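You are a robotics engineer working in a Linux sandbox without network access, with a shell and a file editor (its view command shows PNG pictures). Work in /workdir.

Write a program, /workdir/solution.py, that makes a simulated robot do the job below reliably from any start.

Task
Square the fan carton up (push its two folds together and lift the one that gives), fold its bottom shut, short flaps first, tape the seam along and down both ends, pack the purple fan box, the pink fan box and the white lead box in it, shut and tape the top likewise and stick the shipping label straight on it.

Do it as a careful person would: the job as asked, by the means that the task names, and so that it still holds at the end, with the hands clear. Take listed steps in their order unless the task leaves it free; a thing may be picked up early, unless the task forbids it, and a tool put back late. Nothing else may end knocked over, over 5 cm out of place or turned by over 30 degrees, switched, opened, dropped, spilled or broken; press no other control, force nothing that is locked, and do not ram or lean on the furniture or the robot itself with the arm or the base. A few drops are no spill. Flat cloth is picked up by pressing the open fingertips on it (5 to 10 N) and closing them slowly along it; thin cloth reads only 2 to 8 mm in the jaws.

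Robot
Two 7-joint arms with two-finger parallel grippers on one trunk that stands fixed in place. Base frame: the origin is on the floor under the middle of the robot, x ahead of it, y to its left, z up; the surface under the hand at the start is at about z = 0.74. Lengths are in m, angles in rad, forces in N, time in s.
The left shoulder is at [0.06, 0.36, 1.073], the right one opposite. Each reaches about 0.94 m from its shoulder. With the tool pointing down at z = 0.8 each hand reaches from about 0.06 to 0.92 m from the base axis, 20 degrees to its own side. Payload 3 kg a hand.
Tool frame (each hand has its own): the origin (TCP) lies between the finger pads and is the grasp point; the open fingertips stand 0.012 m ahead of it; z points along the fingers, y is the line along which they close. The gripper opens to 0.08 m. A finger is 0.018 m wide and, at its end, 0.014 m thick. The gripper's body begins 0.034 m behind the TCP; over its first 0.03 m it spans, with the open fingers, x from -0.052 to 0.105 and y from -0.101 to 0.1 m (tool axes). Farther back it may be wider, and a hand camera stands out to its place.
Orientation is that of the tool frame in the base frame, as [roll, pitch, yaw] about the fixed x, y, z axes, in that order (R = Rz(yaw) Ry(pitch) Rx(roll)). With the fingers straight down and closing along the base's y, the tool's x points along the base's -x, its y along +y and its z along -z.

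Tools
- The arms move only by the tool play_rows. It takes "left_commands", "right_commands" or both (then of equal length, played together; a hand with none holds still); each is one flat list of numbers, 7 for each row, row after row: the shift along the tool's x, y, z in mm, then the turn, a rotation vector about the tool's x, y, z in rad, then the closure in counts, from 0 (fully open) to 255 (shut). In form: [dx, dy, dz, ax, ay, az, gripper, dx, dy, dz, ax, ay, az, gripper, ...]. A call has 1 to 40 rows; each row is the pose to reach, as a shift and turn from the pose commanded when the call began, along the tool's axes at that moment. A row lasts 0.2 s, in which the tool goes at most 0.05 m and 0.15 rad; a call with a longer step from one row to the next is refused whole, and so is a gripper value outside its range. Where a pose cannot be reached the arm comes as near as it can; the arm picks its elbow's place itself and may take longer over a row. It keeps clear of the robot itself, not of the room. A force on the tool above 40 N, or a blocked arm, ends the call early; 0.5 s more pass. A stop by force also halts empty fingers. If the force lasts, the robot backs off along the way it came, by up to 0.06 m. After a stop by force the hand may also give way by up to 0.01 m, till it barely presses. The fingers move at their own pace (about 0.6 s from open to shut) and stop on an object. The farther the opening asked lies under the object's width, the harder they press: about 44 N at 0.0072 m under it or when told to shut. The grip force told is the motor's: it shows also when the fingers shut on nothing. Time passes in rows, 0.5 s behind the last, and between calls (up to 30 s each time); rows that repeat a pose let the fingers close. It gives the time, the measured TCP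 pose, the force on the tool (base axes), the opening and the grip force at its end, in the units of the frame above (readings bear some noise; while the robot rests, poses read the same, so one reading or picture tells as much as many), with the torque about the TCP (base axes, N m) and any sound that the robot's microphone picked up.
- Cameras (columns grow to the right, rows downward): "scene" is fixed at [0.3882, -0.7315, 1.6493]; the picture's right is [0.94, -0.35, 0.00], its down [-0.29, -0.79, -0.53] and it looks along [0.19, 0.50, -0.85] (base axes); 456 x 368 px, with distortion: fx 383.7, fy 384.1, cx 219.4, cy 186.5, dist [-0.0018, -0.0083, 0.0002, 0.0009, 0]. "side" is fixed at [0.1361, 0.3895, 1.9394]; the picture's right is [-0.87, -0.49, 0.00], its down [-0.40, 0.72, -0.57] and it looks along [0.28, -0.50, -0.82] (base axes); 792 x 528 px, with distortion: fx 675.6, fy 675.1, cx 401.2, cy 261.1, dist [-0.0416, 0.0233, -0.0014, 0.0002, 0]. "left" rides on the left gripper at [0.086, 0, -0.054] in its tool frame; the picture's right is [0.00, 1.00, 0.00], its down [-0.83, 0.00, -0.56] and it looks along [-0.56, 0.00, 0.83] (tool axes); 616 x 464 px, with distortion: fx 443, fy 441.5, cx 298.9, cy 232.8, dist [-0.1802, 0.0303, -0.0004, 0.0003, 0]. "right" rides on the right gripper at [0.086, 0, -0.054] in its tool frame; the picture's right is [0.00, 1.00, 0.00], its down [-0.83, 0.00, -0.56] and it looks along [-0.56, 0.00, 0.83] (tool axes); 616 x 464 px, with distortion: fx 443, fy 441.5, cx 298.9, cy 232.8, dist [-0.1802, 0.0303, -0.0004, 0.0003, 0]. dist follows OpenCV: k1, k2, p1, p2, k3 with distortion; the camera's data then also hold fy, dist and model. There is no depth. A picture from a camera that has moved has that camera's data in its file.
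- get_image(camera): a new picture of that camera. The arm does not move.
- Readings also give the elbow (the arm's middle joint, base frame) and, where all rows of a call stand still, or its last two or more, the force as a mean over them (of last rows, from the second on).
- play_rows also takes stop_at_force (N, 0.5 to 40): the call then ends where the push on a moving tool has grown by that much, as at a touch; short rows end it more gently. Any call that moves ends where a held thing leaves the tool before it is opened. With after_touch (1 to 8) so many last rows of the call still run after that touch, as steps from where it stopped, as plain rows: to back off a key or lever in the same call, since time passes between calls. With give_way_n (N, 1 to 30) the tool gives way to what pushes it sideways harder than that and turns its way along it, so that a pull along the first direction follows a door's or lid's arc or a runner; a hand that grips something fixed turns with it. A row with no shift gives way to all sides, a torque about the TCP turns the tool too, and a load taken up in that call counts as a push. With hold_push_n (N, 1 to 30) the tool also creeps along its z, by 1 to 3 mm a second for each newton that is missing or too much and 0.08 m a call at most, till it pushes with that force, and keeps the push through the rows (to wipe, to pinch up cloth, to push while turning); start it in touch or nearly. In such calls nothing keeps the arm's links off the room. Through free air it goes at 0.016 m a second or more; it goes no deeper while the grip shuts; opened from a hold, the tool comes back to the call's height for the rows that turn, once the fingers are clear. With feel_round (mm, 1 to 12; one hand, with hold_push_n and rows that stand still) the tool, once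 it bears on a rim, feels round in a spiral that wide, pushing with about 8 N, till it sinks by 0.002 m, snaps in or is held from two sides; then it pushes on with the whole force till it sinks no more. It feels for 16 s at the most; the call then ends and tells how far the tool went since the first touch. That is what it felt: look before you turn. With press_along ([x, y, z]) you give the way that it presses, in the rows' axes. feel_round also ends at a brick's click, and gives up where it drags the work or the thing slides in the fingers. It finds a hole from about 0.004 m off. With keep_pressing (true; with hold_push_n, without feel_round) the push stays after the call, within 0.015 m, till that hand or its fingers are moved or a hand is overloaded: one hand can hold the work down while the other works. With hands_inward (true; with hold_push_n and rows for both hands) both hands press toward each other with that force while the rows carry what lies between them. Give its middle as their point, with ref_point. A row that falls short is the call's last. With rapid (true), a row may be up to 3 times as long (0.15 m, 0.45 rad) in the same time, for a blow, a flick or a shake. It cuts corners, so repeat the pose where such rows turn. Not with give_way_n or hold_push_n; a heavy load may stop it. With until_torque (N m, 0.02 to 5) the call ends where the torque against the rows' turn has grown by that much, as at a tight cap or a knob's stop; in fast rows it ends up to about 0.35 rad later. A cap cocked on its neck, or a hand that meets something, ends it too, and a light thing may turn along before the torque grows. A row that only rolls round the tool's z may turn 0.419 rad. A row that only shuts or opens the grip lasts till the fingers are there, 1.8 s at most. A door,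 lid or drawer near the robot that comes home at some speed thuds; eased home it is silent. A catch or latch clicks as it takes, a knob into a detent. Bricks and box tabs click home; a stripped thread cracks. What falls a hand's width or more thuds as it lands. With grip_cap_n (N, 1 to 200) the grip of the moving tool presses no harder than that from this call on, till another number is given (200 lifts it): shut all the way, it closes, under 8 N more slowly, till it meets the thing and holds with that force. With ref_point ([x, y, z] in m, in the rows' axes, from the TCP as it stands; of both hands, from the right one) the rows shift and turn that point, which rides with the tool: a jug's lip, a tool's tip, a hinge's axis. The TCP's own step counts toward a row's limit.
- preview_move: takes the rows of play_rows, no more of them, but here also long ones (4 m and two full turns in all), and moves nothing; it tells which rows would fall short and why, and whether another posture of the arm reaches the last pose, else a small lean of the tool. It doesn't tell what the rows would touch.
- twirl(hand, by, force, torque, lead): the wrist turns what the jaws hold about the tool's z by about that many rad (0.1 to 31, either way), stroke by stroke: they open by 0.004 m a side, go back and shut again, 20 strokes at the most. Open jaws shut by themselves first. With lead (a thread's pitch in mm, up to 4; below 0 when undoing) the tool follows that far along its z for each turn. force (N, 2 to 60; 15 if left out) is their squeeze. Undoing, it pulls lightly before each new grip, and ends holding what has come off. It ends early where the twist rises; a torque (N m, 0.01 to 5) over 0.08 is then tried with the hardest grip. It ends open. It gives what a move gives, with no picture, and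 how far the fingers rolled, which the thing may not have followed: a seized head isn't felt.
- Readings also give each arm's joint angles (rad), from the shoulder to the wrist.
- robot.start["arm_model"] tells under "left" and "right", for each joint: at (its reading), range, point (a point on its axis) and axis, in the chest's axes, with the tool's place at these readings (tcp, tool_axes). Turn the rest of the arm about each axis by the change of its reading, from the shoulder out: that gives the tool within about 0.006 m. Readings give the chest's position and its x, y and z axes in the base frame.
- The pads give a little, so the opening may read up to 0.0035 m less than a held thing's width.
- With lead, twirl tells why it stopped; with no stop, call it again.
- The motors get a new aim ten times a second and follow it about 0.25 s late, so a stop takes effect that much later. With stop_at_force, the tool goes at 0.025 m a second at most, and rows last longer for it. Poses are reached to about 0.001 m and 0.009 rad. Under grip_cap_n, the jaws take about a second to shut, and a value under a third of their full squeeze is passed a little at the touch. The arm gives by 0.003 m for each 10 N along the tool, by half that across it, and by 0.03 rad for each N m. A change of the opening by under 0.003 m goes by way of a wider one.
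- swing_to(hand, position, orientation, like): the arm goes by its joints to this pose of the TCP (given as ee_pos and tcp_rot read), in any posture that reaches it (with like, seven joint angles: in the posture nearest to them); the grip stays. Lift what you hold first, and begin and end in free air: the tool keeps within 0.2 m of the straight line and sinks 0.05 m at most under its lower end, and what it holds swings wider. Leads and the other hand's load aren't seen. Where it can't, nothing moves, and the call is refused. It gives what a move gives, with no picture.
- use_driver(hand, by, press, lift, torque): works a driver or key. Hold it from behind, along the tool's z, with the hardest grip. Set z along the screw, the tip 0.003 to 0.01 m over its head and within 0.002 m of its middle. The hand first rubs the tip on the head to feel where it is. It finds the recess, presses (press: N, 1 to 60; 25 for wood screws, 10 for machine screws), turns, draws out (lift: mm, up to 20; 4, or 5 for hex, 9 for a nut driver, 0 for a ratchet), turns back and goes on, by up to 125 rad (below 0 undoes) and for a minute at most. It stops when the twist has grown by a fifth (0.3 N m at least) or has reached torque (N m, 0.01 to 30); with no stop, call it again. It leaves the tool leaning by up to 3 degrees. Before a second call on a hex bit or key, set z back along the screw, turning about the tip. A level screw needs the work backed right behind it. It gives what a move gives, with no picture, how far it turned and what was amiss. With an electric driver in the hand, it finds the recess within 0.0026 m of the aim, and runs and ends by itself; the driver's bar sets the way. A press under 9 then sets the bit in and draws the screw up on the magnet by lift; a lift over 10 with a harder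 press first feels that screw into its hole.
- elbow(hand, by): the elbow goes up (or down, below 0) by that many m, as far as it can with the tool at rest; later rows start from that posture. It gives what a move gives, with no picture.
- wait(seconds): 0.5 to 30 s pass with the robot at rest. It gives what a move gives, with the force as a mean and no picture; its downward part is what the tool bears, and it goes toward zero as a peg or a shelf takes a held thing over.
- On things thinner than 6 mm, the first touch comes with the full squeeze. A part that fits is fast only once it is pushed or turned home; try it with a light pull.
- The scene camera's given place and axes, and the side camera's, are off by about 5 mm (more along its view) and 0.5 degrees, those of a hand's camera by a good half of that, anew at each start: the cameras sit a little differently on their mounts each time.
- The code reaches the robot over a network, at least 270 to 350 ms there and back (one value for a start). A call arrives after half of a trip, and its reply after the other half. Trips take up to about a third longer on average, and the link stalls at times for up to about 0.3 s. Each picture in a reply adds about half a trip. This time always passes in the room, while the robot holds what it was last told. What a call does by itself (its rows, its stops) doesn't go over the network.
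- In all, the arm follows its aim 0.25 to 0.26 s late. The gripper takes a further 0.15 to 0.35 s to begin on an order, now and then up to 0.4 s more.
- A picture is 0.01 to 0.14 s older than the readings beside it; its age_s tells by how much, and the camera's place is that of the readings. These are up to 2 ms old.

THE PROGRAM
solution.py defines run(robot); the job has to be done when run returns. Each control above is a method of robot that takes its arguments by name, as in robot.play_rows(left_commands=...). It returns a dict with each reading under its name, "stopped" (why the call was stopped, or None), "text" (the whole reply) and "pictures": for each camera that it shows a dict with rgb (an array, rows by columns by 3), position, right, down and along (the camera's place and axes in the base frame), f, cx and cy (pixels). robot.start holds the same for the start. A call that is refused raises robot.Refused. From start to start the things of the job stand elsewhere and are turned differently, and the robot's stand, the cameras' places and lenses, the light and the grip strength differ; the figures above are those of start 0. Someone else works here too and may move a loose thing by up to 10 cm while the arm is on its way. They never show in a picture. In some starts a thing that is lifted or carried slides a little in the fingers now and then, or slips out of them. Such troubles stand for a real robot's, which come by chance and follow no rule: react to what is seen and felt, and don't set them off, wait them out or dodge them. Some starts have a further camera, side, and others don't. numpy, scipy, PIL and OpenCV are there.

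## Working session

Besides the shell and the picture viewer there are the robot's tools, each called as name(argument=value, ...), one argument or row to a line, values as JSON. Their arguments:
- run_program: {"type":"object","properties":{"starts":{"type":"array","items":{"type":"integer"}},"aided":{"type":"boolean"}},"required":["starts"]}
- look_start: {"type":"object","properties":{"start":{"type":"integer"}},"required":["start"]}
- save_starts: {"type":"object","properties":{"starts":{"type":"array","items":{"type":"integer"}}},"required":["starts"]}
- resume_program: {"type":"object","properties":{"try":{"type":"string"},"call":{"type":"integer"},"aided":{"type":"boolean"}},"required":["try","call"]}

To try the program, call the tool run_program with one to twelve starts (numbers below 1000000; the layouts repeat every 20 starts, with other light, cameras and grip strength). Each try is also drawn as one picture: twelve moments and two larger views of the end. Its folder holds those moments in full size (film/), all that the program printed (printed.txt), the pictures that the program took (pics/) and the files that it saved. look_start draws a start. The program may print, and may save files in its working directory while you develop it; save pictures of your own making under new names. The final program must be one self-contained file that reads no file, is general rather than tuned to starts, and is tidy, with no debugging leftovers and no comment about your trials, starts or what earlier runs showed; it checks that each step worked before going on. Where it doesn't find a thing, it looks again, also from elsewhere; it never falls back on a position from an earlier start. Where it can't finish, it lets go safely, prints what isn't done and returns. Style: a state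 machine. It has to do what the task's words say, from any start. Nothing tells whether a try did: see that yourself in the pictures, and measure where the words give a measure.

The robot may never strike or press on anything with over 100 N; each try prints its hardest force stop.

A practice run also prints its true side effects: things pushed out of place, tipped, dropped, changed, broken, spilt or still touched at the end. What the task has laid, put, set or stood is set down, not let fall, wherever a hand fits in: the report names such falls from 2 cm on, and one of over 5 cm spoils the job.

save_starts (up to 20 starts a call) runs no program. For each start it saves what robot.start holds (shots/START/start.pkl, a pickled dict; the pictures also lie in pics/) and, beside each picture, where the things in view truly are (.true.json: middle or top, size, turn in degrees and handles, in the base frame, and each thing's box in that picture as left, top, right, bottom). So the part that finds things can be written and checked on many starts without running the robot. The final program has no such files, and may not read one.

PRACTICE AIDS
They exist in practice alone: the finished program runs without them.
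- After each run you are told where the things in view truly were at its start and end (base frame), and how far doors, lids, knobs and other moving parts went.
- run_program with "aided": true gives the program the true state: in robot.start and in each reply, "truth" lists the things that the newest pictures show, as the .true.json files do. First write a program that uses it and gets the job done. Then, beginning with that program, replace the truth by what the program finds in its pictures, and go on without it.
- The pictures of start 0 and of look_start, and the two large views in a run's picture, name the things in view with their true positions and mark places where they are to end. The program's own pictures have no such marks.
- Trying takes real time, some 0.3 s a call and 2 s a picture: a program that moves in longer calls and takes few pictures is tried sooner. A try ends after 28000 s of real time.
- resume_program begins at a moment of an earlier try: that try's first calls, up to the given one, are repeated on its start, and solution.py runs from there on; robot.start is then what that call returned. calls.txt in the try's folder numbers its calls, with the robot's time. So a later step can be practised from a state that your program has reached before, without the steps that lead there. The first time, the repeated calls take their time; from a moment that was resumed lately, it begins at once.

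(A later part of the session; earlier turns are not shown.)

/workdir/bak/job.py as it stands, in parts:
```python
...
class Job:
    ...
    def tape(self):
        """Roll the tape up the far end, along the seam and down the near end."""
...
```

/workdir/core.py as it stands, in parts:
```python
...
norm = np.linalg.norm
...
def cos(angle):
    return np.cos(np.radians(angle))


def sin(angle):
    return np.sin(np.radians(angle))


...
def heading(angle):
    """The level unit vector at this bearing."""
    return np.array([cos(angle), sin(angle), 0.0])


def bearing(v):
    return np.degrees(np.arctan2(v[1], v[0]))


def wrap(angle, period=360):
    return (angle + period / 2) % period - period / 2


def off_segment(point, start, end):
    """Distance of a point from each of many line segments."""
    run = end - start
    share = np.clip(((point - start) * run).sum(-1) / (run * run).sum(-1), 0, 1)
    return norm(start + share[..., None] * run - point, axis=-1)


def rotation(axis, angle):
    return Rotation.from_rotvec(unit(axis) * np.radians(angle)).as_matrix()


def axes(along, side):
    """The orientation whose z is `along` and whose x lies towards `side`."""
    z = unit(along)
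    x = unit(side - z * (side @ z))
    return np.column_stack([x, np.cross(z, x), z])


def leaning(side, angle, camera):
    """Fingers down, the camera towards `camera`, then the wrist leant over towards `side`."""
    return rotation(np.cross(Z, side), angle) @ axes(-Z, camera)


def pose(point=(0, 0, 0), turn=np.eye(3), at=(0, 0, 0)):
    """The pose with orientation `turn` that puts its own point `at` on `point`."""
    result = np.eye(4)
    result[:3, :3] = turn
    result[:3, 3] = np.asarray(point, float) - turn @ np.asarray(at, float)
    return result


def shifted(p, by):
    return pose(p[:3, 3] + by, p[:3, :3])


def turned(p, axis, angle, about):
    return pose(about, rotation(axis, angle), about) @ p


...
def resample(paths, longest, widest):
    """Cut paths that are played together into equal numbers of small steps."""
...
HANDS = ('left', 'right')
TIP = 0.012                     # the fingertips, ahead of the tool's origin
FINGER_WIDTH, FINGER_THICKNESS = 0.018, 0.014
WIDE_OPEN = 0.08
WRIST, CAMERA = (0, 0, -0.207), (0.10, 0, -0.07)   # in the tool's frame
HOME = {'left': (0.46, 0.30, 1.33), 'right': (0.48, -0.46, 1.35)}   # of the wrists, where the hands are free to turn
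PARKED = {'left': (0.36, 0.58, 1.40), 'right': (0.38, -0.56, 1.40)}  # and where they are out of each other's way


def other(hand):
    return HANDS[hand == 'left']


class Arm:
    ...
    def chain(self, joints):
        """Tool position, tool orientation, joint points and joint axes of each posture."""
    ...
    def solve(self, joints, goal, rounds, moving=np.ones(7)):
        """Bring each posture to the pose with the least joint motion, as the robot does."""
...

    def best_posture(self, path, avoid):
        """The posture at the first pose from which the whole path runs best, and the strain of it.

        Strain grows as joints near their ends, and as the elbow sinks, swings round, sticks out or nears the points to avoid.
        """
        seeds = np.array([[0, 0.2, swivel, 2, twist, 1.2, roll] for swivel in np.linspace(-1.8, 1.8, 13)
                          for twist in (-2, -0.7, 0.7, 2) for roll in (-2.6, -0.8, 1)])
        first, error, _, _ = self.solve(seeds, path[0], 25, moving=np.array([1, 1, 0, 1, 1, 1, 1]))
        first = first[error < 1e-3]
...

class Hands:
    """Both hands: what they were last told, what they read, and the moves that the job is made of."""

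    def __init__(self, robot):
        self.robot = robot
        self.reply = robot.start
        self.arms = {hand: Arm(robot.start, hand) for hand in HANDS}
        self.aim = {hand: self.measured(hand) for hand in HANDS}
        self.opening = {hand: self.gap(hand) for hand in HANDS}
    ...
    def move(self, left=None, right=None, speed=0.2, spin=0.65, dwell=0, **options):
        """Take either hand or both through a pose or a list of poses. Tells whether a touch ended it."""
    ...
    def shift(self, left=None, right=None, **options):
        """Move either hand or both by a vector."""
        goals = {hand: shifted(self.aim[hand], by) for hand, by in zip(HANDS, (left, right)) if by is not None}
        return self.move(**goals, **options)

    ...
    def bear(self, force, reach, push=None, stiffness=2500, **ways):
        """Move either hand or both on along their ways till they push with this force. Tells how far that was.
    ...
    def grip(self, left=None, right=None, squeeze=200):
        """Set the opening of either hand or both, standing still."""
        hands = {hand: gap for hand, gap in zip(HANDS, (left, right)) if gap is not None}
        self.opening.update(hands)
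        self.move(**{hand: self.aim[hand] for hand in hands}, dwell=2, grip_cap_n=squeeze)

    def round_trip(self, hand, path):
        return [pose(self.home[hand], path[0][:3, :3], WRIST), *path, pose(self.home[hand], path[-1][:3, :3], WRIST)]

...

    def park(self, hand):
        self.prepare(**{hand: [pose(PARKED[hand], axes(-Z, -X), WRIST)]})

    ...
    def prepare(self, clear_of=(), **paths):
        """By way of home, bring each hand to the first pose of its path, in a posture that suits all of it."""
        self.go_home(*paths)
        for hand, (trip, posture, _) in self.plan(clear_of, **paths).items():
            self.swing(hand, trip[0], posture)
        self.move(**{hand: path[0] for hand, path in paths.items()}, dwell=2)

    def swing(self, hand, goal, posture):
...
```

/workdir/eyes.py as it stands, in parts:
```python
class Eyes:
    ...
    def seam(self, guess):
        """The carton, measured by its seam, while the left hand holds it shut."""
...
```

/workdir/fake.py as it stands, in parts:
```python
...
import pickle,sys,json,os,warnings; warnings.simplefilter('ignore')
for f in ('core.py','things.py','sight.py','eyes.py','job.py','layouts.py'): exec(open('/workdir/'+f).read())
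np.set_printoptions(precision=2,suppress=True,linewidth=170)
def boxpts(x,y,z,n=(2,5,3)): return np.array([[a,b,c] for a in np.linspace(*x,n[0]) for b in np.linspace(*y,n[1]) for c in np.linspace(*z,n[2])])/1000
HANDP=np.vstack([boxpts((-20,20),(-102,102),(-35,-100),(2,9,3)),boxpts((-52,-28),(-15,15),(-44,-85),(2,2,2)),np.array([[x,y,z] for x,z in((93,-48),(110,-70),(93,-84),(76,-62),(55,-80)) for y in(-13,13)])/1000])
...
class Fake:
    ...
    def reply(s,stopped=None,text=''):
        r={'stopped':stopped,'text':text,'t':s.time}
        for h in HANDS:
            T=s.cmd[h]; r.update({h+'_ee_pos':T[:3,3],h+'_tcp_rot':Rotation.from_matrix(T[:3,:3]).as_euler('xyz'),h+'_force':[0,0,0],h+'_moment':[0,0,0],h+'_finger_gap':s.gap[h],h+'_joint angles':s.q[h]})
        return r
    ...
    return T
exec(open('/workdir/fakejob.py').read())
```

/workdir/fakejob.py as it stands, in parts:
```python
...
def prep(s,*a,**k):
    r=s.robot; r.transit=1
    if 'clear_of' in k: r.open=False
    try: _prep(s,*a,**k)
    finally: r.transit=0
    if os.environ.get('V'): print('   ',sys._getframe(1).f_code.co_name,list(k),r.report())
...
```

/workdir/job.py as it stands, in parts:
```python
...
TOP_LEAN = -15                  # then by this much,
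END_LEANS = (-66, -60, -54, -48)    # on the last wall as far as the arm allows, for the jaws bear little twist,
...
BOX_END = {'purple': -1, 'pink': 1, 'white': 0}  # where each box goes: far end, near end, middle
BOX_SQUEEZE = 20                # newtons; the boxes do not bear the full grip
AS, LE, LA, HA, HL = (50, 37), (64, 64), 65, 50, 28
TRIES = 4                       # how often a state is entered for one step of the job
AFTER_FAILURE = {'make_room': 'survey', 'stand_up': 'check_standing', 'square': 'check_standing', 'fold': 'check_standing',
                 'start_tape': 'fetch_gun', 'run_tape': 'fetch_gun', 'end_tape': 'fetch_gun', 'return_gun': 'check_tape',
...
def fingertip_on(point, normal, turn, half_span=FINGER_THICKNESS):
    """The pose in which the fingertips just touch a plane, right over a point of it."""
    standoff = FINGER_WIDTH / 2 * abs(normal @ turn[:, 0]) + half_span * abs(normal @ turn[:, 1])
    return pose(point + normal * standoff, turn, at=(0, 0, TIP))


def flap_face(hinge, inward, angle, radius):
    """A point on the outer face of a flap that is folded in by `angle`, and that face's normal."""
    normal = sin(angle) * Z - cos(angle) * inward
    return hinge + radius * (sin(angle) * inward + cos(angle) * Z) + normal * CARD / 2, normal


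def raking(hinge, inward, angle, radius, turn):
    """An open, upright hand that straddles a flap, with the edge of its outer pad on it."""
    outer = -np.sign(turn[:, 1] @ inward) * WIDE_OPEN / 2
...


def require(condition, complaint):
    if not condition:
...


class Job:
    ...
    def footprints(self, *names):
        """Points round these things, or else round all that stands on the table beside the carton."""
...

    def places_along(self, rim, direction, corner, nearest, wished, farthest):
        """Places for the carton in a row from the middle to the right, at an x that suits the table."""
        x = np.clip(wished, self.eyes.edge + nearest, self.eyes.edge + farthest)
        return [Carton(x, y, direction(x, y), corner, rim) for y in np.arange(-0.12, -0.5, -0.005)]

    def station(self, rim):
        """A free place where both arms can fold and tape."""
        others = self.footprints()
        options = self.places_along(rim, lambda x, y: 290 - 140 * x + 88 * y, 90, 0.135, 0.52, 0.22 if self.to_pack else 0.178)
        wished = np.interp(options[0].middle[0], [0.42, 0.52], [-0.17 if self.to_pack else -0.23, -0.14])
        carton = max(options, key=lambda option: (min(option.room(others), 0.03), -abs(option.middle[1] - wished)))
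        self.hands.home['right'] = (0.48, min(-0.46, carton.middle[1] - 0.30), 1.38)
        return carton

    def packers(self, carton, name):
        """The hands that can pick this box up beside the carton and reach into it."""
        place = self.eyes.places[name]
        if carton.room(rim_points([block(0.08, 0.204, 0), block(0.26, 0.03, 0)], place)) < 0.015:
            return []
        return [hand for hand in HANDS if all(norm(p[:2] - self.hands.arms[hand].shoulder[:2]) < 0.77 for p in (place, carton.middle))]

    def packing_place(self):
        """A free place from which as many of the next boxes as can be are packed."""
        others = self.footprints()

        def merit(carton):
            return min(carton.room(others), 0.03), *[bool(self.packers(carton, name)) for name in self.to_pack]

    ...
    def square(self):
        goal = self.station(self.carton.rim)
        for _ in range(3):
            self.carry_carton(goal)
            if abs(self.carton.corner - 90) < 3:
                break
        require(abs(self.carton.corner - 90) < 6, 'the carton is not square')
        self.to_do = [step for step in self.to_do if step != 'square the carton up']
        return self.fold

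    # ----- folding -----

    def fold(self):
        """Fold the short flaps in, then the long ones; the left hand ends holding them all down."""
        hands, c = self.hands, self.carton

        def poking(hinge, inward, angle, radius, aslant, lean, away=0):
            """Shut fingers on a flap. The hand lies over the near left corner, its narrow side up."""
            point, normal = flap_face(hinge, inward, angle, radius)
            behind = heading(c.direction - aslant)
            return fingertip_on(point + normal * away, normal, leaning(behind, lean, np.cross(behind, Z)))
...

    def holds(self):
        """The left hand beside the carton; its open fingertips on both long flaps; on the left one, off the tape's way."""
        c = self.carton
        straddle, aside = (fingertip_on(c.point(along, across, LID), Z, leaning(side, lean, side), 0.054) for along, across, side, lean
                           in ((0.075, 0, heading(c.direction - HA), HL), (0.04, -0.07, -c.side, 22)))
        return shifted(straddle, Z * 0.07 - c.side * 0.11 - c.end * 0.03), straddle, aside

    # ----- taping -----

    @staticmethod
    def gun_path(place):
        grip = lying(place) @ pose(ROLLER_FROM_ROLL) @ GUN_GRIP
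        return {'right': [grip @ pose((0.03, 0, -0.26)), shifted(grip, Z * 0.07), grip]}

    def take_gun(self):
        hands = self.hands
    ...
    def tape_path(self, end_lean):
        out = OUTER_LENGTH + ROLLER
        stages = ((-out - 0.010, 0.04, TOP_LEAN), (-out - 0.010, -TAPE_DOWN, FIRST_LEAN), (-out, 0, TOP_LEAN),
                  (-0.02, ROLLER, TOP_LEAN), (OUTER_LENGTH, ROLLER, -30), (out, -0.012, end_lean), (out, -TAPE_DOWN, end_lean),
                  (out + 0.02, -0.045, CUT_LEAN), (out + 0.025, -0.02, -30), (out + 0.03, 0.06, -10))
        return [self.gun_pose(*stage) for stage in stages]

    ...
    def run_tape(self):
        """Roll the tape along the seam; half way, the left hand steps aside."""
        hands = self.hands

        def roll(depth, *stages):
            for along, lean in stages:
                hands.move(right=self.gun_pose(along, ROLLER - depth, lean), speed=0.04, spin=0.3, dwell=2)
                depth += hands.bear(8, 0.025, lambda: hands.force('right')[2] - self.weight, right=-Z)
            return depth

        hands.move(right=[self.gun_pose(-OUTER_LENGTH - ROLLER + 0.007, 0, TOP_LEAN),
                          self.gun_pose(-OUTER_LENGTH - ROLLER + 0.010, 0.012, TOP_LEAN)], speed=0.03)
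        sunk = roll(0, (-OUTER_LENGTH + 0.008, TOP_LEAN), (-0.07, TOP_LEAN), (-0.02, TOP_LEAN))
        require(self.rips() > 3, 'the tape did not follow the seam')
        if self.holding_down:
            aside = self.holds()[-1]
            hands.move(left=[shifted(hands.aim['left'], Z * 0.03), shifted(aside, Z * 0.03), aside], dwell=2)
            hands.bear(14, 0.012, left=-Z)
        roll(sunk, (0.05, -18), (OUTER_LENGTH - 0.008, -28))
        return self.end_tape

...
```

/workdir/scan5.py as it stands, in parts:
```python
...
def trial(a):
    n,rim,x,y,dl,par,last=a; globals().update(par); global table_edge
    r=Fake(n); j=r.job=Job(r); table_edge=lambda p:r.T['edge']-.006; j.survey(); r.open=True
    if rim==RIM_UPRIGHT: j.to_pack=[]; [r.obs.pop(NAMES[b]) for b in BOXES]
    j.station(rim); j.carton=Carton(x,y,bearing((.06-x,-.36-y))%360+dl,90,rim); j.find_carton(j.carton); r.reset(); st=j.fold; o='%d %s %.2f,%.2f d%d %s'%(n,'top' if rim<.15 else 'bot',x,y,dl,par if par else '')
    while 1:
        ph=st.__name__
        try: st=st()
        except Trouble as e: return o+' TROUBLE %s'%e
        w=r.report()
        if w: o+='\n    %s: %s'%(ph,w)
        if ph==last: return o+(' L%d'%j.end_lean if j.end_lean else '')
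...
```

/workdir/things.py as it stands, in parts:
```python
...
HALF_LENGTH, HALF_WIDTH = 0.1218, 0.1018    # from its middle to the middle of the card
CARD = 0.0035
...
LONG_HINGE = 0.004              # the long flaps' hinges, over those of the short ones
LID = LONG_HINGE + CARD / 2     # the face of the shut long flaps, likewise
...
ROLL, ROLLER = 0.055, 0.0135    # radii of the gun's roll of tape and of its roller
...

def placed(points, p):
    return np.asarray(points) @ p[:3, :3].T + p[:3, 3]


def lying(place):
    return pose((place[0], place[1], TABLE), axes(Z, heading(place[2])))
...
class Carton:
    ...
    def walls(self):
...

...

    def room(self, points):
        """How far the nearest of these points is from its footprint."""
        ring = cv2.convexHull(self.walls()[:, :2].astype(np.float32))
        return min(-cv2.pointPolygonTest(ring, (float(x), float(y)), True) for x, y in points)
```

```bash
cd /workdir && export OMP_NUM_THREADS=1 OPENBLAS_NUM_THREADS=1 && cp core.py bak/core_047.py && cp job.py bak/job_047.py && python3 - <<'E'
s=open('core.py').read()
a=s.index("def off_segment"); b=s.index("def rotation(")
open('fake.py','w').write(open('fake.py').read()) if 0 else None
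off=s[a:b]; s=s[:a]+s[b:]
f=open('fake.py').read()
if 'def off_segment' not in f: f=f.replace("def boxpts",off+"def boxpts",1); open('fake.py','w').write(f)
s=s.replace('''def other(hand):
    return HANDS[hand == 'left']
''','''HAND_BALLS = np.array([(0, -0.07, -0.07, 0.035), (0, 0.07, -0.07, 0.035), (*CAMERA, 0.02), (0.045, 0.045, -0.13, 0.03),
                       (0, 0, -0.14, 0.046), (0, 0, -0.2, 0.05), (0, 0, -0.245, 0.045)])    # they fill it out: centre, radius


def other(hand):
    return HANDS[hand == 'left']


def hand_balls(*poses):
    return np.vstack([np.column_stack([placed(HAND_BALLS[:, :3], p), HAND_BALLS[:, 3]]) for p in poses])


def gaps(arms, balls):
    """How far each of many arms is from the nearest of these balls."""
    return (norm(arms[:, :, None, :3] - balls[:, :3], axis=3) - arms[:, :, None, 3] - balls[:, 3]).min((1, 2))
''').replace("each other's way\n\n\nHAND_BALLS","each other's way\nHAND_BALLS")
s=s.replace('''def shifted(p, by):''','''def placed(points, p):
    return np.asarray(points) @ p[:3, :3].T + p[:3, 3]


def shifted(p, by):''')
a=s.index("    def best_posture"); b=s.index("class Hands:")
s=s[:a]+'''    def balls(self, points, directions):
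        """Balls that fill out the arm in each posture, from its foot to the wrist."""
        shoulder, upper, elbow, wrist = points[:, 0], points[:, 2], points[:, 3], points[:, 4]
        forearm, inward = -np.sign(self.shoulder[1]) * directions[:, 4:6].transpose(1, 0, 2)
        balls = [*[(shoulder - Z * down, 0.065) for down in (0.2, 0.1)],
                 *[(shoulder + directions[:, 1] * out, 0.072) for out in (-0.07, 0, 0.07)],
                 *[(shoulder + (upper - shoulder) * share, 0.065) for share in (0.35, 0.65, 1)], (elbow, 0.09),
                 *[(wrist - forearm * back + inward * out, radius) for back, out, radius in
                   ((0.3, 0, 0.06), (0.22, 0.01, 0.06), (0.14, 0.07, 0.035), (0.07, 0.085, 0.035), (0, 0.08, 0.042), (0, 0, 0.053))]]
        return np.stack([np.column_stack([centre, np.full(len(centre), radius)]) for centre, radius in balls], axis=1)

    def best_posture(self, rows, obstacles):
        """The posture from which these poses follow best, the strain of it, and the arm's balls at each pose.

        Strain grows as joints near their ends, and as the arm nears each pose's obstacles or what its hand carries,
        and as the elbow sinks, swings round or sticks out.
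        """
        seeds = np.array([[0, 0.2, swivel, 2, twist, 1.2, roll] for swivel in np.linspace(-1.8, 1.8, 13)
                          for twist in (-2, -0.7, 0.7, 2) for roll in (-2.6, -0.8, 1)])
        first, error, _, _ = self.solve(seeds, rows[0], 25, moving=np.array([1, 1, 0, 1, 1, 1, 1]))
        first = first[error < 1e-3]
        if not len(first):
            return None, np.inf, [np.empty((0, 4))] * len(rows)
        joints = first = first[np.unique(first.round(1), axis=0, return_index=True)[1]]
        worst, trail = np.zeros((7, len(first))), []
        for goal, others in zip(rows, obstacles):
            joints, error, points, directions = self.solve(joints, goal, 3)
            margin = np.minimum(joints - self.low, self.high - joints).min(1)
            elbow, wrist, arm = points[:, 3], points[:, 4], self.balls(points, directions)
            own_room = gaps(arm[:, :8], np.array([[*placed(self.overhang, goal), 0]]))
            worst = np.maximum(worst, [1 - margin / 0.45, error / 0.004, (0.08 - gaps(arm, others)) / 0.04, (0.07 - own_room) / 0.03,
                                       (self.shoulder[2] + 0.12 - elbow[:, 2]) / 0.2, abs(joints - first)[:, 2] - 1.5,
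                                       (abs(elbow[:, 1]) - np.maximum(0.56, abs(wrist[:, 1]))) / 0.06])
            trail.append(arm)
        strain = (worst ** 2).sum(0) + 0.03 * first[:, 2] ** 2 + 0.01 * first[:, 4] ** 2
        best = np.argmin(strain)
        return first[best], strain[best], [arm[best] for arm in trail]


'''+s[b:]
a=s.index("    def round_trip"); b=s.index("    def park(")
s=s[:a]+'''    def round_trips(self, paths):
        """The poses in which the hands go from home along their paths, in step, and back."""
        length = max(map(len, paths.values()))
        trips = [[pose(self.home[hand], path[0][:3, :3], WRIST), *path, *path[-1:] * (length - len(path)),
                  pose(self.home[hand], path[-1][:3, :3], WRIST)] for hand, path in paths.items()]
        return {hand: trip[:1] + rows for hand, trip, rows in zip(paths, trips, resample(trips, 0.04, 0.2))}

    def plan(self, clear_of=(), **paths):
        """For each hand: its pose at home, the posture to begin its path in, and the strain.

        The other hand follows its own path, or else rests and later takes the poses `clear_of`.
        """
        trips, plans = self.round_trips(paths), {}
        if len(paths) == 1:
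            (hand, rows), = trips.items()
            resting = self.arms[other(hand)]
            arm, = resting.balls(*resting.chain(np.array([self.reply[other(hand) + '_joint angles']]))[2:])
            obstacles = [np.vstack([arm, hand_balls(self.aim[other(hand)], *clear_of)])] * len(rows)
            return {hand: (rows[0], *self.arms[hand].best_posture(rows, obstacles)[:2])}
        trail = [np.empty((0, 4))] * len(trips['left'])
        for hand in ('right', 'left', 'right'):
            obstacles = [np.vstack([arm, hand_balls(p)]) for arm, p in zip(trail, trips[other(hand)])]
            posture, strain, trail = self.arms[hand].best_posture(trips[hand], obstacles)
            plans[hand] = (trips[hand][0], posture, strain)
        return plans

    def strain(self, hand, path):
        """How hard a path is for one arm while the other is parked."""
        rows = self.round_trips({hand: path})[hand]
        return self.arms[hand].best_posture(rows, [np.array([[*PARKED[other(hand)], 0.1]])] * len(rows))[1]

'''+s[b:]
s=s.replace('''        for hand, (trip, posture, _) in self.plan(clear_of, **paths).items():
            self.swing(hand, trip[0], posture)''','''        for hand, (home, posture, _) in self.plan(clear_of, **paths).items():
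            self.swing(hand, home, posture)''')
open('core.py','w').write(s)

s=open('things.py').read()
s=s.replace('''def placed(points, p):
    return np.asarray(points) @ p[:3, :3].T + p[:3, 3]


''','')
a=s.index("    def room(self")
s=s[:a]+'''    def room(self, points, beyond=()):
        """How far the nearest of these points is from its footprint, taken with the spots `beyond` (along, across)."""
        corners = np.vstack([self.walls(), *[self.point(*spot, 0) for spot in beyond]])
        ring = cv2.convexHull(corners[:, :2].astype(np.float32))
        return min(-cv2.pointPolygonTest(ring, (float(x), float(y)), True) for x, y in points)
'''
open('things.py','w').write(s)

s=open('job.py').read()
s=s.replace("AS, LE, LA, HA, HL = (50, 37), (64, 64), 65, 50, 28\n","AS, LE, LA, HA, HL = (45, 37), (64, 64), 50, 52, 30\n")
a=s.index("    def station(self"); b=s.index("    def packers(")
s=s[:a]+'''    def station(self, rim):
        """A free place where both arms can fold and tape. The seam points at the right shoulder, or past it."""
        others, shoulder = self.footprints(), self.hands.arms['right'].shoulder

        def direction(x, y):
            way = shoulder[:2] - (x, y)
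            return bearing(way) % 360 + np.interp(norm(way), [ROOMY - 1e-6, ROOMY, 0.51, 0.62], [16, 7, 0, -13])

        def merit(carton):
            beyond = [(-0.15, -0.03), (-0.15, 0.03)] + ([(-0.205, -0.125), (-0.215, -0.10)] if self.cramped(carton) else [])
            wished = np.interp(carton.middle[0], [0.42, 0.52], [-0.04, -0.14])
            return min(carton.room(others, () if self.to_pack else beyond), 0.02), -abs(carton.middle[1] - wished)

        carton = max(self.places_along(rim, direction, 90, 0.135, 0.54, 0.228 if self.to_pack else 0.178, -0.04), key=merit)
        self.hands.home['right'] = (0.48, min(-0.46, carton.middle[1] - 0.30), 1.38)
        return carton

    def cramped(self, carton):
        """Tells whether the right shoulder leaves the left hand no room at the carton's near end."""
        return norm((self.hands.arms['right'].shoulder - carton.middle)[:2]) < ROOMY

'''+s[b:]
s=s.replace("nearest, wished, farthest):","nearest, wished, farthest, leftmost=-0.12):").replace("np.arange(-0.12, -0.5, -0.005)","np.arange(leftmost, -0.5, -0.005)")
s=s.replace("BOX_SQUEEZE =","ROOMY = 0.475                   # from the right shoulder to the carton's middle\nBOX_SQUEEZE =")
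a=s.index("    def fold(self"); b=s.index("    # ----- taping")
s=s[:a]+'''    def fold_short(self):
        """The left hand pokes one short flap in; the right one rakes the other in, and ends holding both down."""
        hands, c = self.hands, self.carton
        end = -c.end if wrap(c.direction - bearing(hands.arms['right'].shoulder - c.middle)) > 11.5 else c.end

        def poking(angle, away=0):
            """The hand lies over the carton's corner, its narrow side up."""
            radius, aslant = (np.interp(angle, [0, 90], ends) for ends in ((0.045, 0.027), AS))
            point, normal = flap_face(c.point(0, -0.03, 0) + end * HALF_LENGTH, -end, angle, radius)
            turn = leaning(end * cos(aslant) - c.side * sin(aslant), 64, -end * sin(aslant) - c.side * cos(aslant))
            return fingertip_on(point + normal * away, normal, turn)

        hinge = c.point(0, 0.016, 0) - end * HALF_LENGTH
        anchor = turned(pose(hinge + Z * 0.076, axes(-Z, -c.side), (0, 0, TIP)), np.cross(Z, end), 14, hinge)
        poke = [poking(0, 0.02), *map(poking, (0, 15, 30, 45, 60, 75, 85, 92))]
        rake = [raking(hinge, end, angle, 0.074, leaning(end, np.interp(angle, [0, 60], [14, 0]), -c.side))
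                for angle in (0, 15, 30, 45, 60, 75, 88, 98)]
        leant = turned(rake[-1], c.end, -32, c.point(0, 0.016 + FINGER_WIDTH / 2, 0))
        drawn_back = shifted(poke[-1], Z * 0.02 + end * 0.04)
        drawn_back = [drawn_back, shifted(drawn_back, Z * 0.12 - c.side * 0.05)]

        hands.opening.update(left=0, right=0.05)
        hands.prepare(left=[shifted(poke[0], Z * 0.08 - c.side * 0.06), *poke, *poke[-1:] * len(rake), *drawn_back],
                      right=[anchor @ pose(-Z * 0.05), *[anchor] * len(poke), *rake, leant])
        hands.move(right=anchor, speed=0.1)
        hands.grip(right=0)
        require(hands.holds('right', CARD), 'a short flap was missed')
        hands.move(left=poke[0])
        hands.move(left=poke, speed=0.05)
        hands.grip(right=WIDE_OPEN)
        hands.move(right=rake, speed=0.07)
        hands.move(left=drawn_back, right=leant, speed=0.1)
        return self.fold_long

    def fold_long(self):
        """Fold the long flaps over the short ones; the left hand ends holding them all down."""
        hands, c = self.hands, self.carton

        def poking(angle, away=0):
            point, normal = flap_face(c.point(0.075, -HALF_WIDTH, LONG_HINGE), c.side, angle, 0.068)
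            return fingertip_on(point + normal * away, normal, leaning(-c.side, LA, -c.side))

        poke = [shifted(poking(0, 0.02), Z * 0.09), poking(0, 0.02), *map(poking, range(0, 91, 15))]
        rake = [raking(c.point(-0.085, HALF_WIDTH, LONG_HINGE), -c.side, angle,
                       np.interp(angle, [0, 45, 90], [0.075, 0.07, HALF_WIDTH - 0.04]), axes(-Z, c.end))
                for angle in (0, 15, 30, 45, 60, 75, 85, 90)]
        rake[:0] = [shifted(rake[0], c.side * 0.03 + Z * up) for up in (0.05, 0)]
        beside, straddle, aside = self.holds()
        lifted = [shifted(poke[-1], Z * 0.03), shifted(straddle, Z * 0.03)]

        hands.prepare(left=[*poke, *lifted, straddle, aside, beside], clear_of=rake[-1:] + self.tape_path(END_LEANS[-1]))
        hands.move(left=poke[1], speed=0.12)
        hands.move(left=poke[1:], speed=0.06)
        hands.move(right=[shifted(hands.aim['right'], Z * 0.02), shifted(hands.aim['right'], Z * 0.135 + c.side * 0.03)], speed=0.15)
        hands.prepare(right=rake, clear_of=[*lifted, straddle])
        hands.move(right=rake[1], speed=0.15)
        hands.move(right=rake[1:], speed=0.07)
        hands.shift(right=-Z * 0.002, speed=0.02)
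        hands.move(left=lifted)
        hands.grip(left=WIDE_OPEN)
        hands.move(left=shifted(straddle, -Z * 0.002), speed=0.04, dwell=2)
        hands.shift(right=Z * 0.05 + c.side * 0.01, dwell=2)
        hands.bear(13, 0.012, left=-Z)
        hands.shift(right=Z * 0.05 + c.side * 0.12)
        self.carton = self.eyes.seam(c)
        self.holding_down = True
        return self.fetch_gun

    def holds(self):
        """The left hand beside the carton; its open fingertips on both long flaps; on the left one, off the tape's way."""
        c = self.carton
        straddle, aside = (fingertip_on(c.point(along, across, LID), Z, leaning(side, lean, side), 0.054) for along, across, side, lean
                           in ((0.065, 0, heading(c.direction - HA), HL), (0.03, -0.07, -c.side, 22)))
        return shifted(aside, Z * 0.08 - c.side * 0.06), straddle, aside

'''+s[b:]
s=s.replace("        return self.fold\n","        return self.fold_short\n").replace("'fold': 'check_standing',","'fold_short': 'check_standing', 'fold_long': 'check_standing',")
s=s.replace("(-0.02, ROLLER, TOP_LEAN)","(-0.03, ROLLER, TOP_LEAN)").replace("(-0.07, TOP_LEAN), (-0.02, TOP_LEAN))","(-0.07, TOP_LEAN), (-0.03, TOP_LEAN))")
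open('job.py','w').write(s)
s=open('scan5.py').read().replace("st=j.fold;","st=j.fold_short;"); open('scan5.py','w').write(s)
s=open('fakejob.py').read().replace("if 'clear_of' in k: r.open=False","if 'clear_of' in k: r.open=False"); open('fakejob.py','w').write(s)
E
time python3 scan5.py "[(*s,'end_tape') for s in((14,T,.385,-.14,16,{}),(14,B,.435,-.17,16,{}),(3,T,.46,-.28,16,{}),(5,T,.43,-.14,16,{}),(3,B,.51,-.32,16,{}),(13,T,.48,-.18,16,{}),(6,T,.52,-.14,0,{}),(13,B,.53,-.24,5,{}),(17,T,.645,-.16,-13,{}),(1,T,.385,-.04,16,{}))]"
```

```text
14 top 0.39,-0.14 d16 
    fold_short: AA 0.017 l:h/knob@fol335
    fold_long: AA -0.010 l:f0/el@fol355
    start_tape: rC -0.015 leaflet:link15@sta471
    run_tape: AA 0.015 l:f7/sh@run502 L-66
14 bot 0.43,-0.17 d16 
    fold_short: AA 0.017 l:h/knob@fol335
    fold_long: AA 0.011 l:f7/sh@loo25
    start_tape: AA 0.018 r:el/l7@sta471 L-48
3 top 0.46,-0.28 d16 
    fold_short: lC -0.003 label:h53@fol333; AA 0.017 l:h/knob@fol335
    fold_long: AA -0.016 l:f7/sh~@loo25
    fetch_gun: AA -0.016 l:f7/sh~@clo138
    start_tape: AA -0.016 l:f7/sh~@sta465
    run_tape: AA -0.017 l:f7/sh@run502 L-66
5 top 0.43,-0.14 d16 
    fold_short: lC 0.003 label:h25@fol336; AA 0.017 l:h/knob@fol335
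    fold_long: AA -0.020 l:f23/el@fol364 L-66
3 bot 0.51,-0.32 d16 
    fold_short: AA 0.017 l:h/knob@fol335
    fold_long: AA 0.011 l:l7/f19@fol364
    start_tape: AA 0.022 l:l7/el@sta471 L-60
13 top 0.48,-0.18 d16 
    fold_short: lC 0.005 label:h25@fol336; AA 0.017 l:h/knob@fol335
    fold_long: AA 0.020 l:f7/sh~@loo25
    fetch_gun: AA 0.020 l:f7/sh~@clo138
    start_tape: AA 0.020 l:f7/sh~@sta465 L-66
6 top 0.52,-0.14 d0 
    fold_long: AA 0.020 l:l7/f14@fol364 L-66
13 bot 0.53,-0.24 d5 
    fold_long: AA -0.002 l:l7/f19@fol364 L-54
17 top 0.65,-0.16 d-13 
    fold_short: lJ 0.046 j5@fol333
    fold_long: AA 0.015 l:l7/f0@fol364 L-66
1 top 0.39,-0.04 d16 
    fold_short: AA 0.017 l:h/knob@fol335
    fold_long: AA 0.022 l:h/knob@fol363
    start_tape: rC -0.017 leaflet:link15@sta471 L-66
real	0m46.412s
user	1m29.121s
sys	0m0.365s
```

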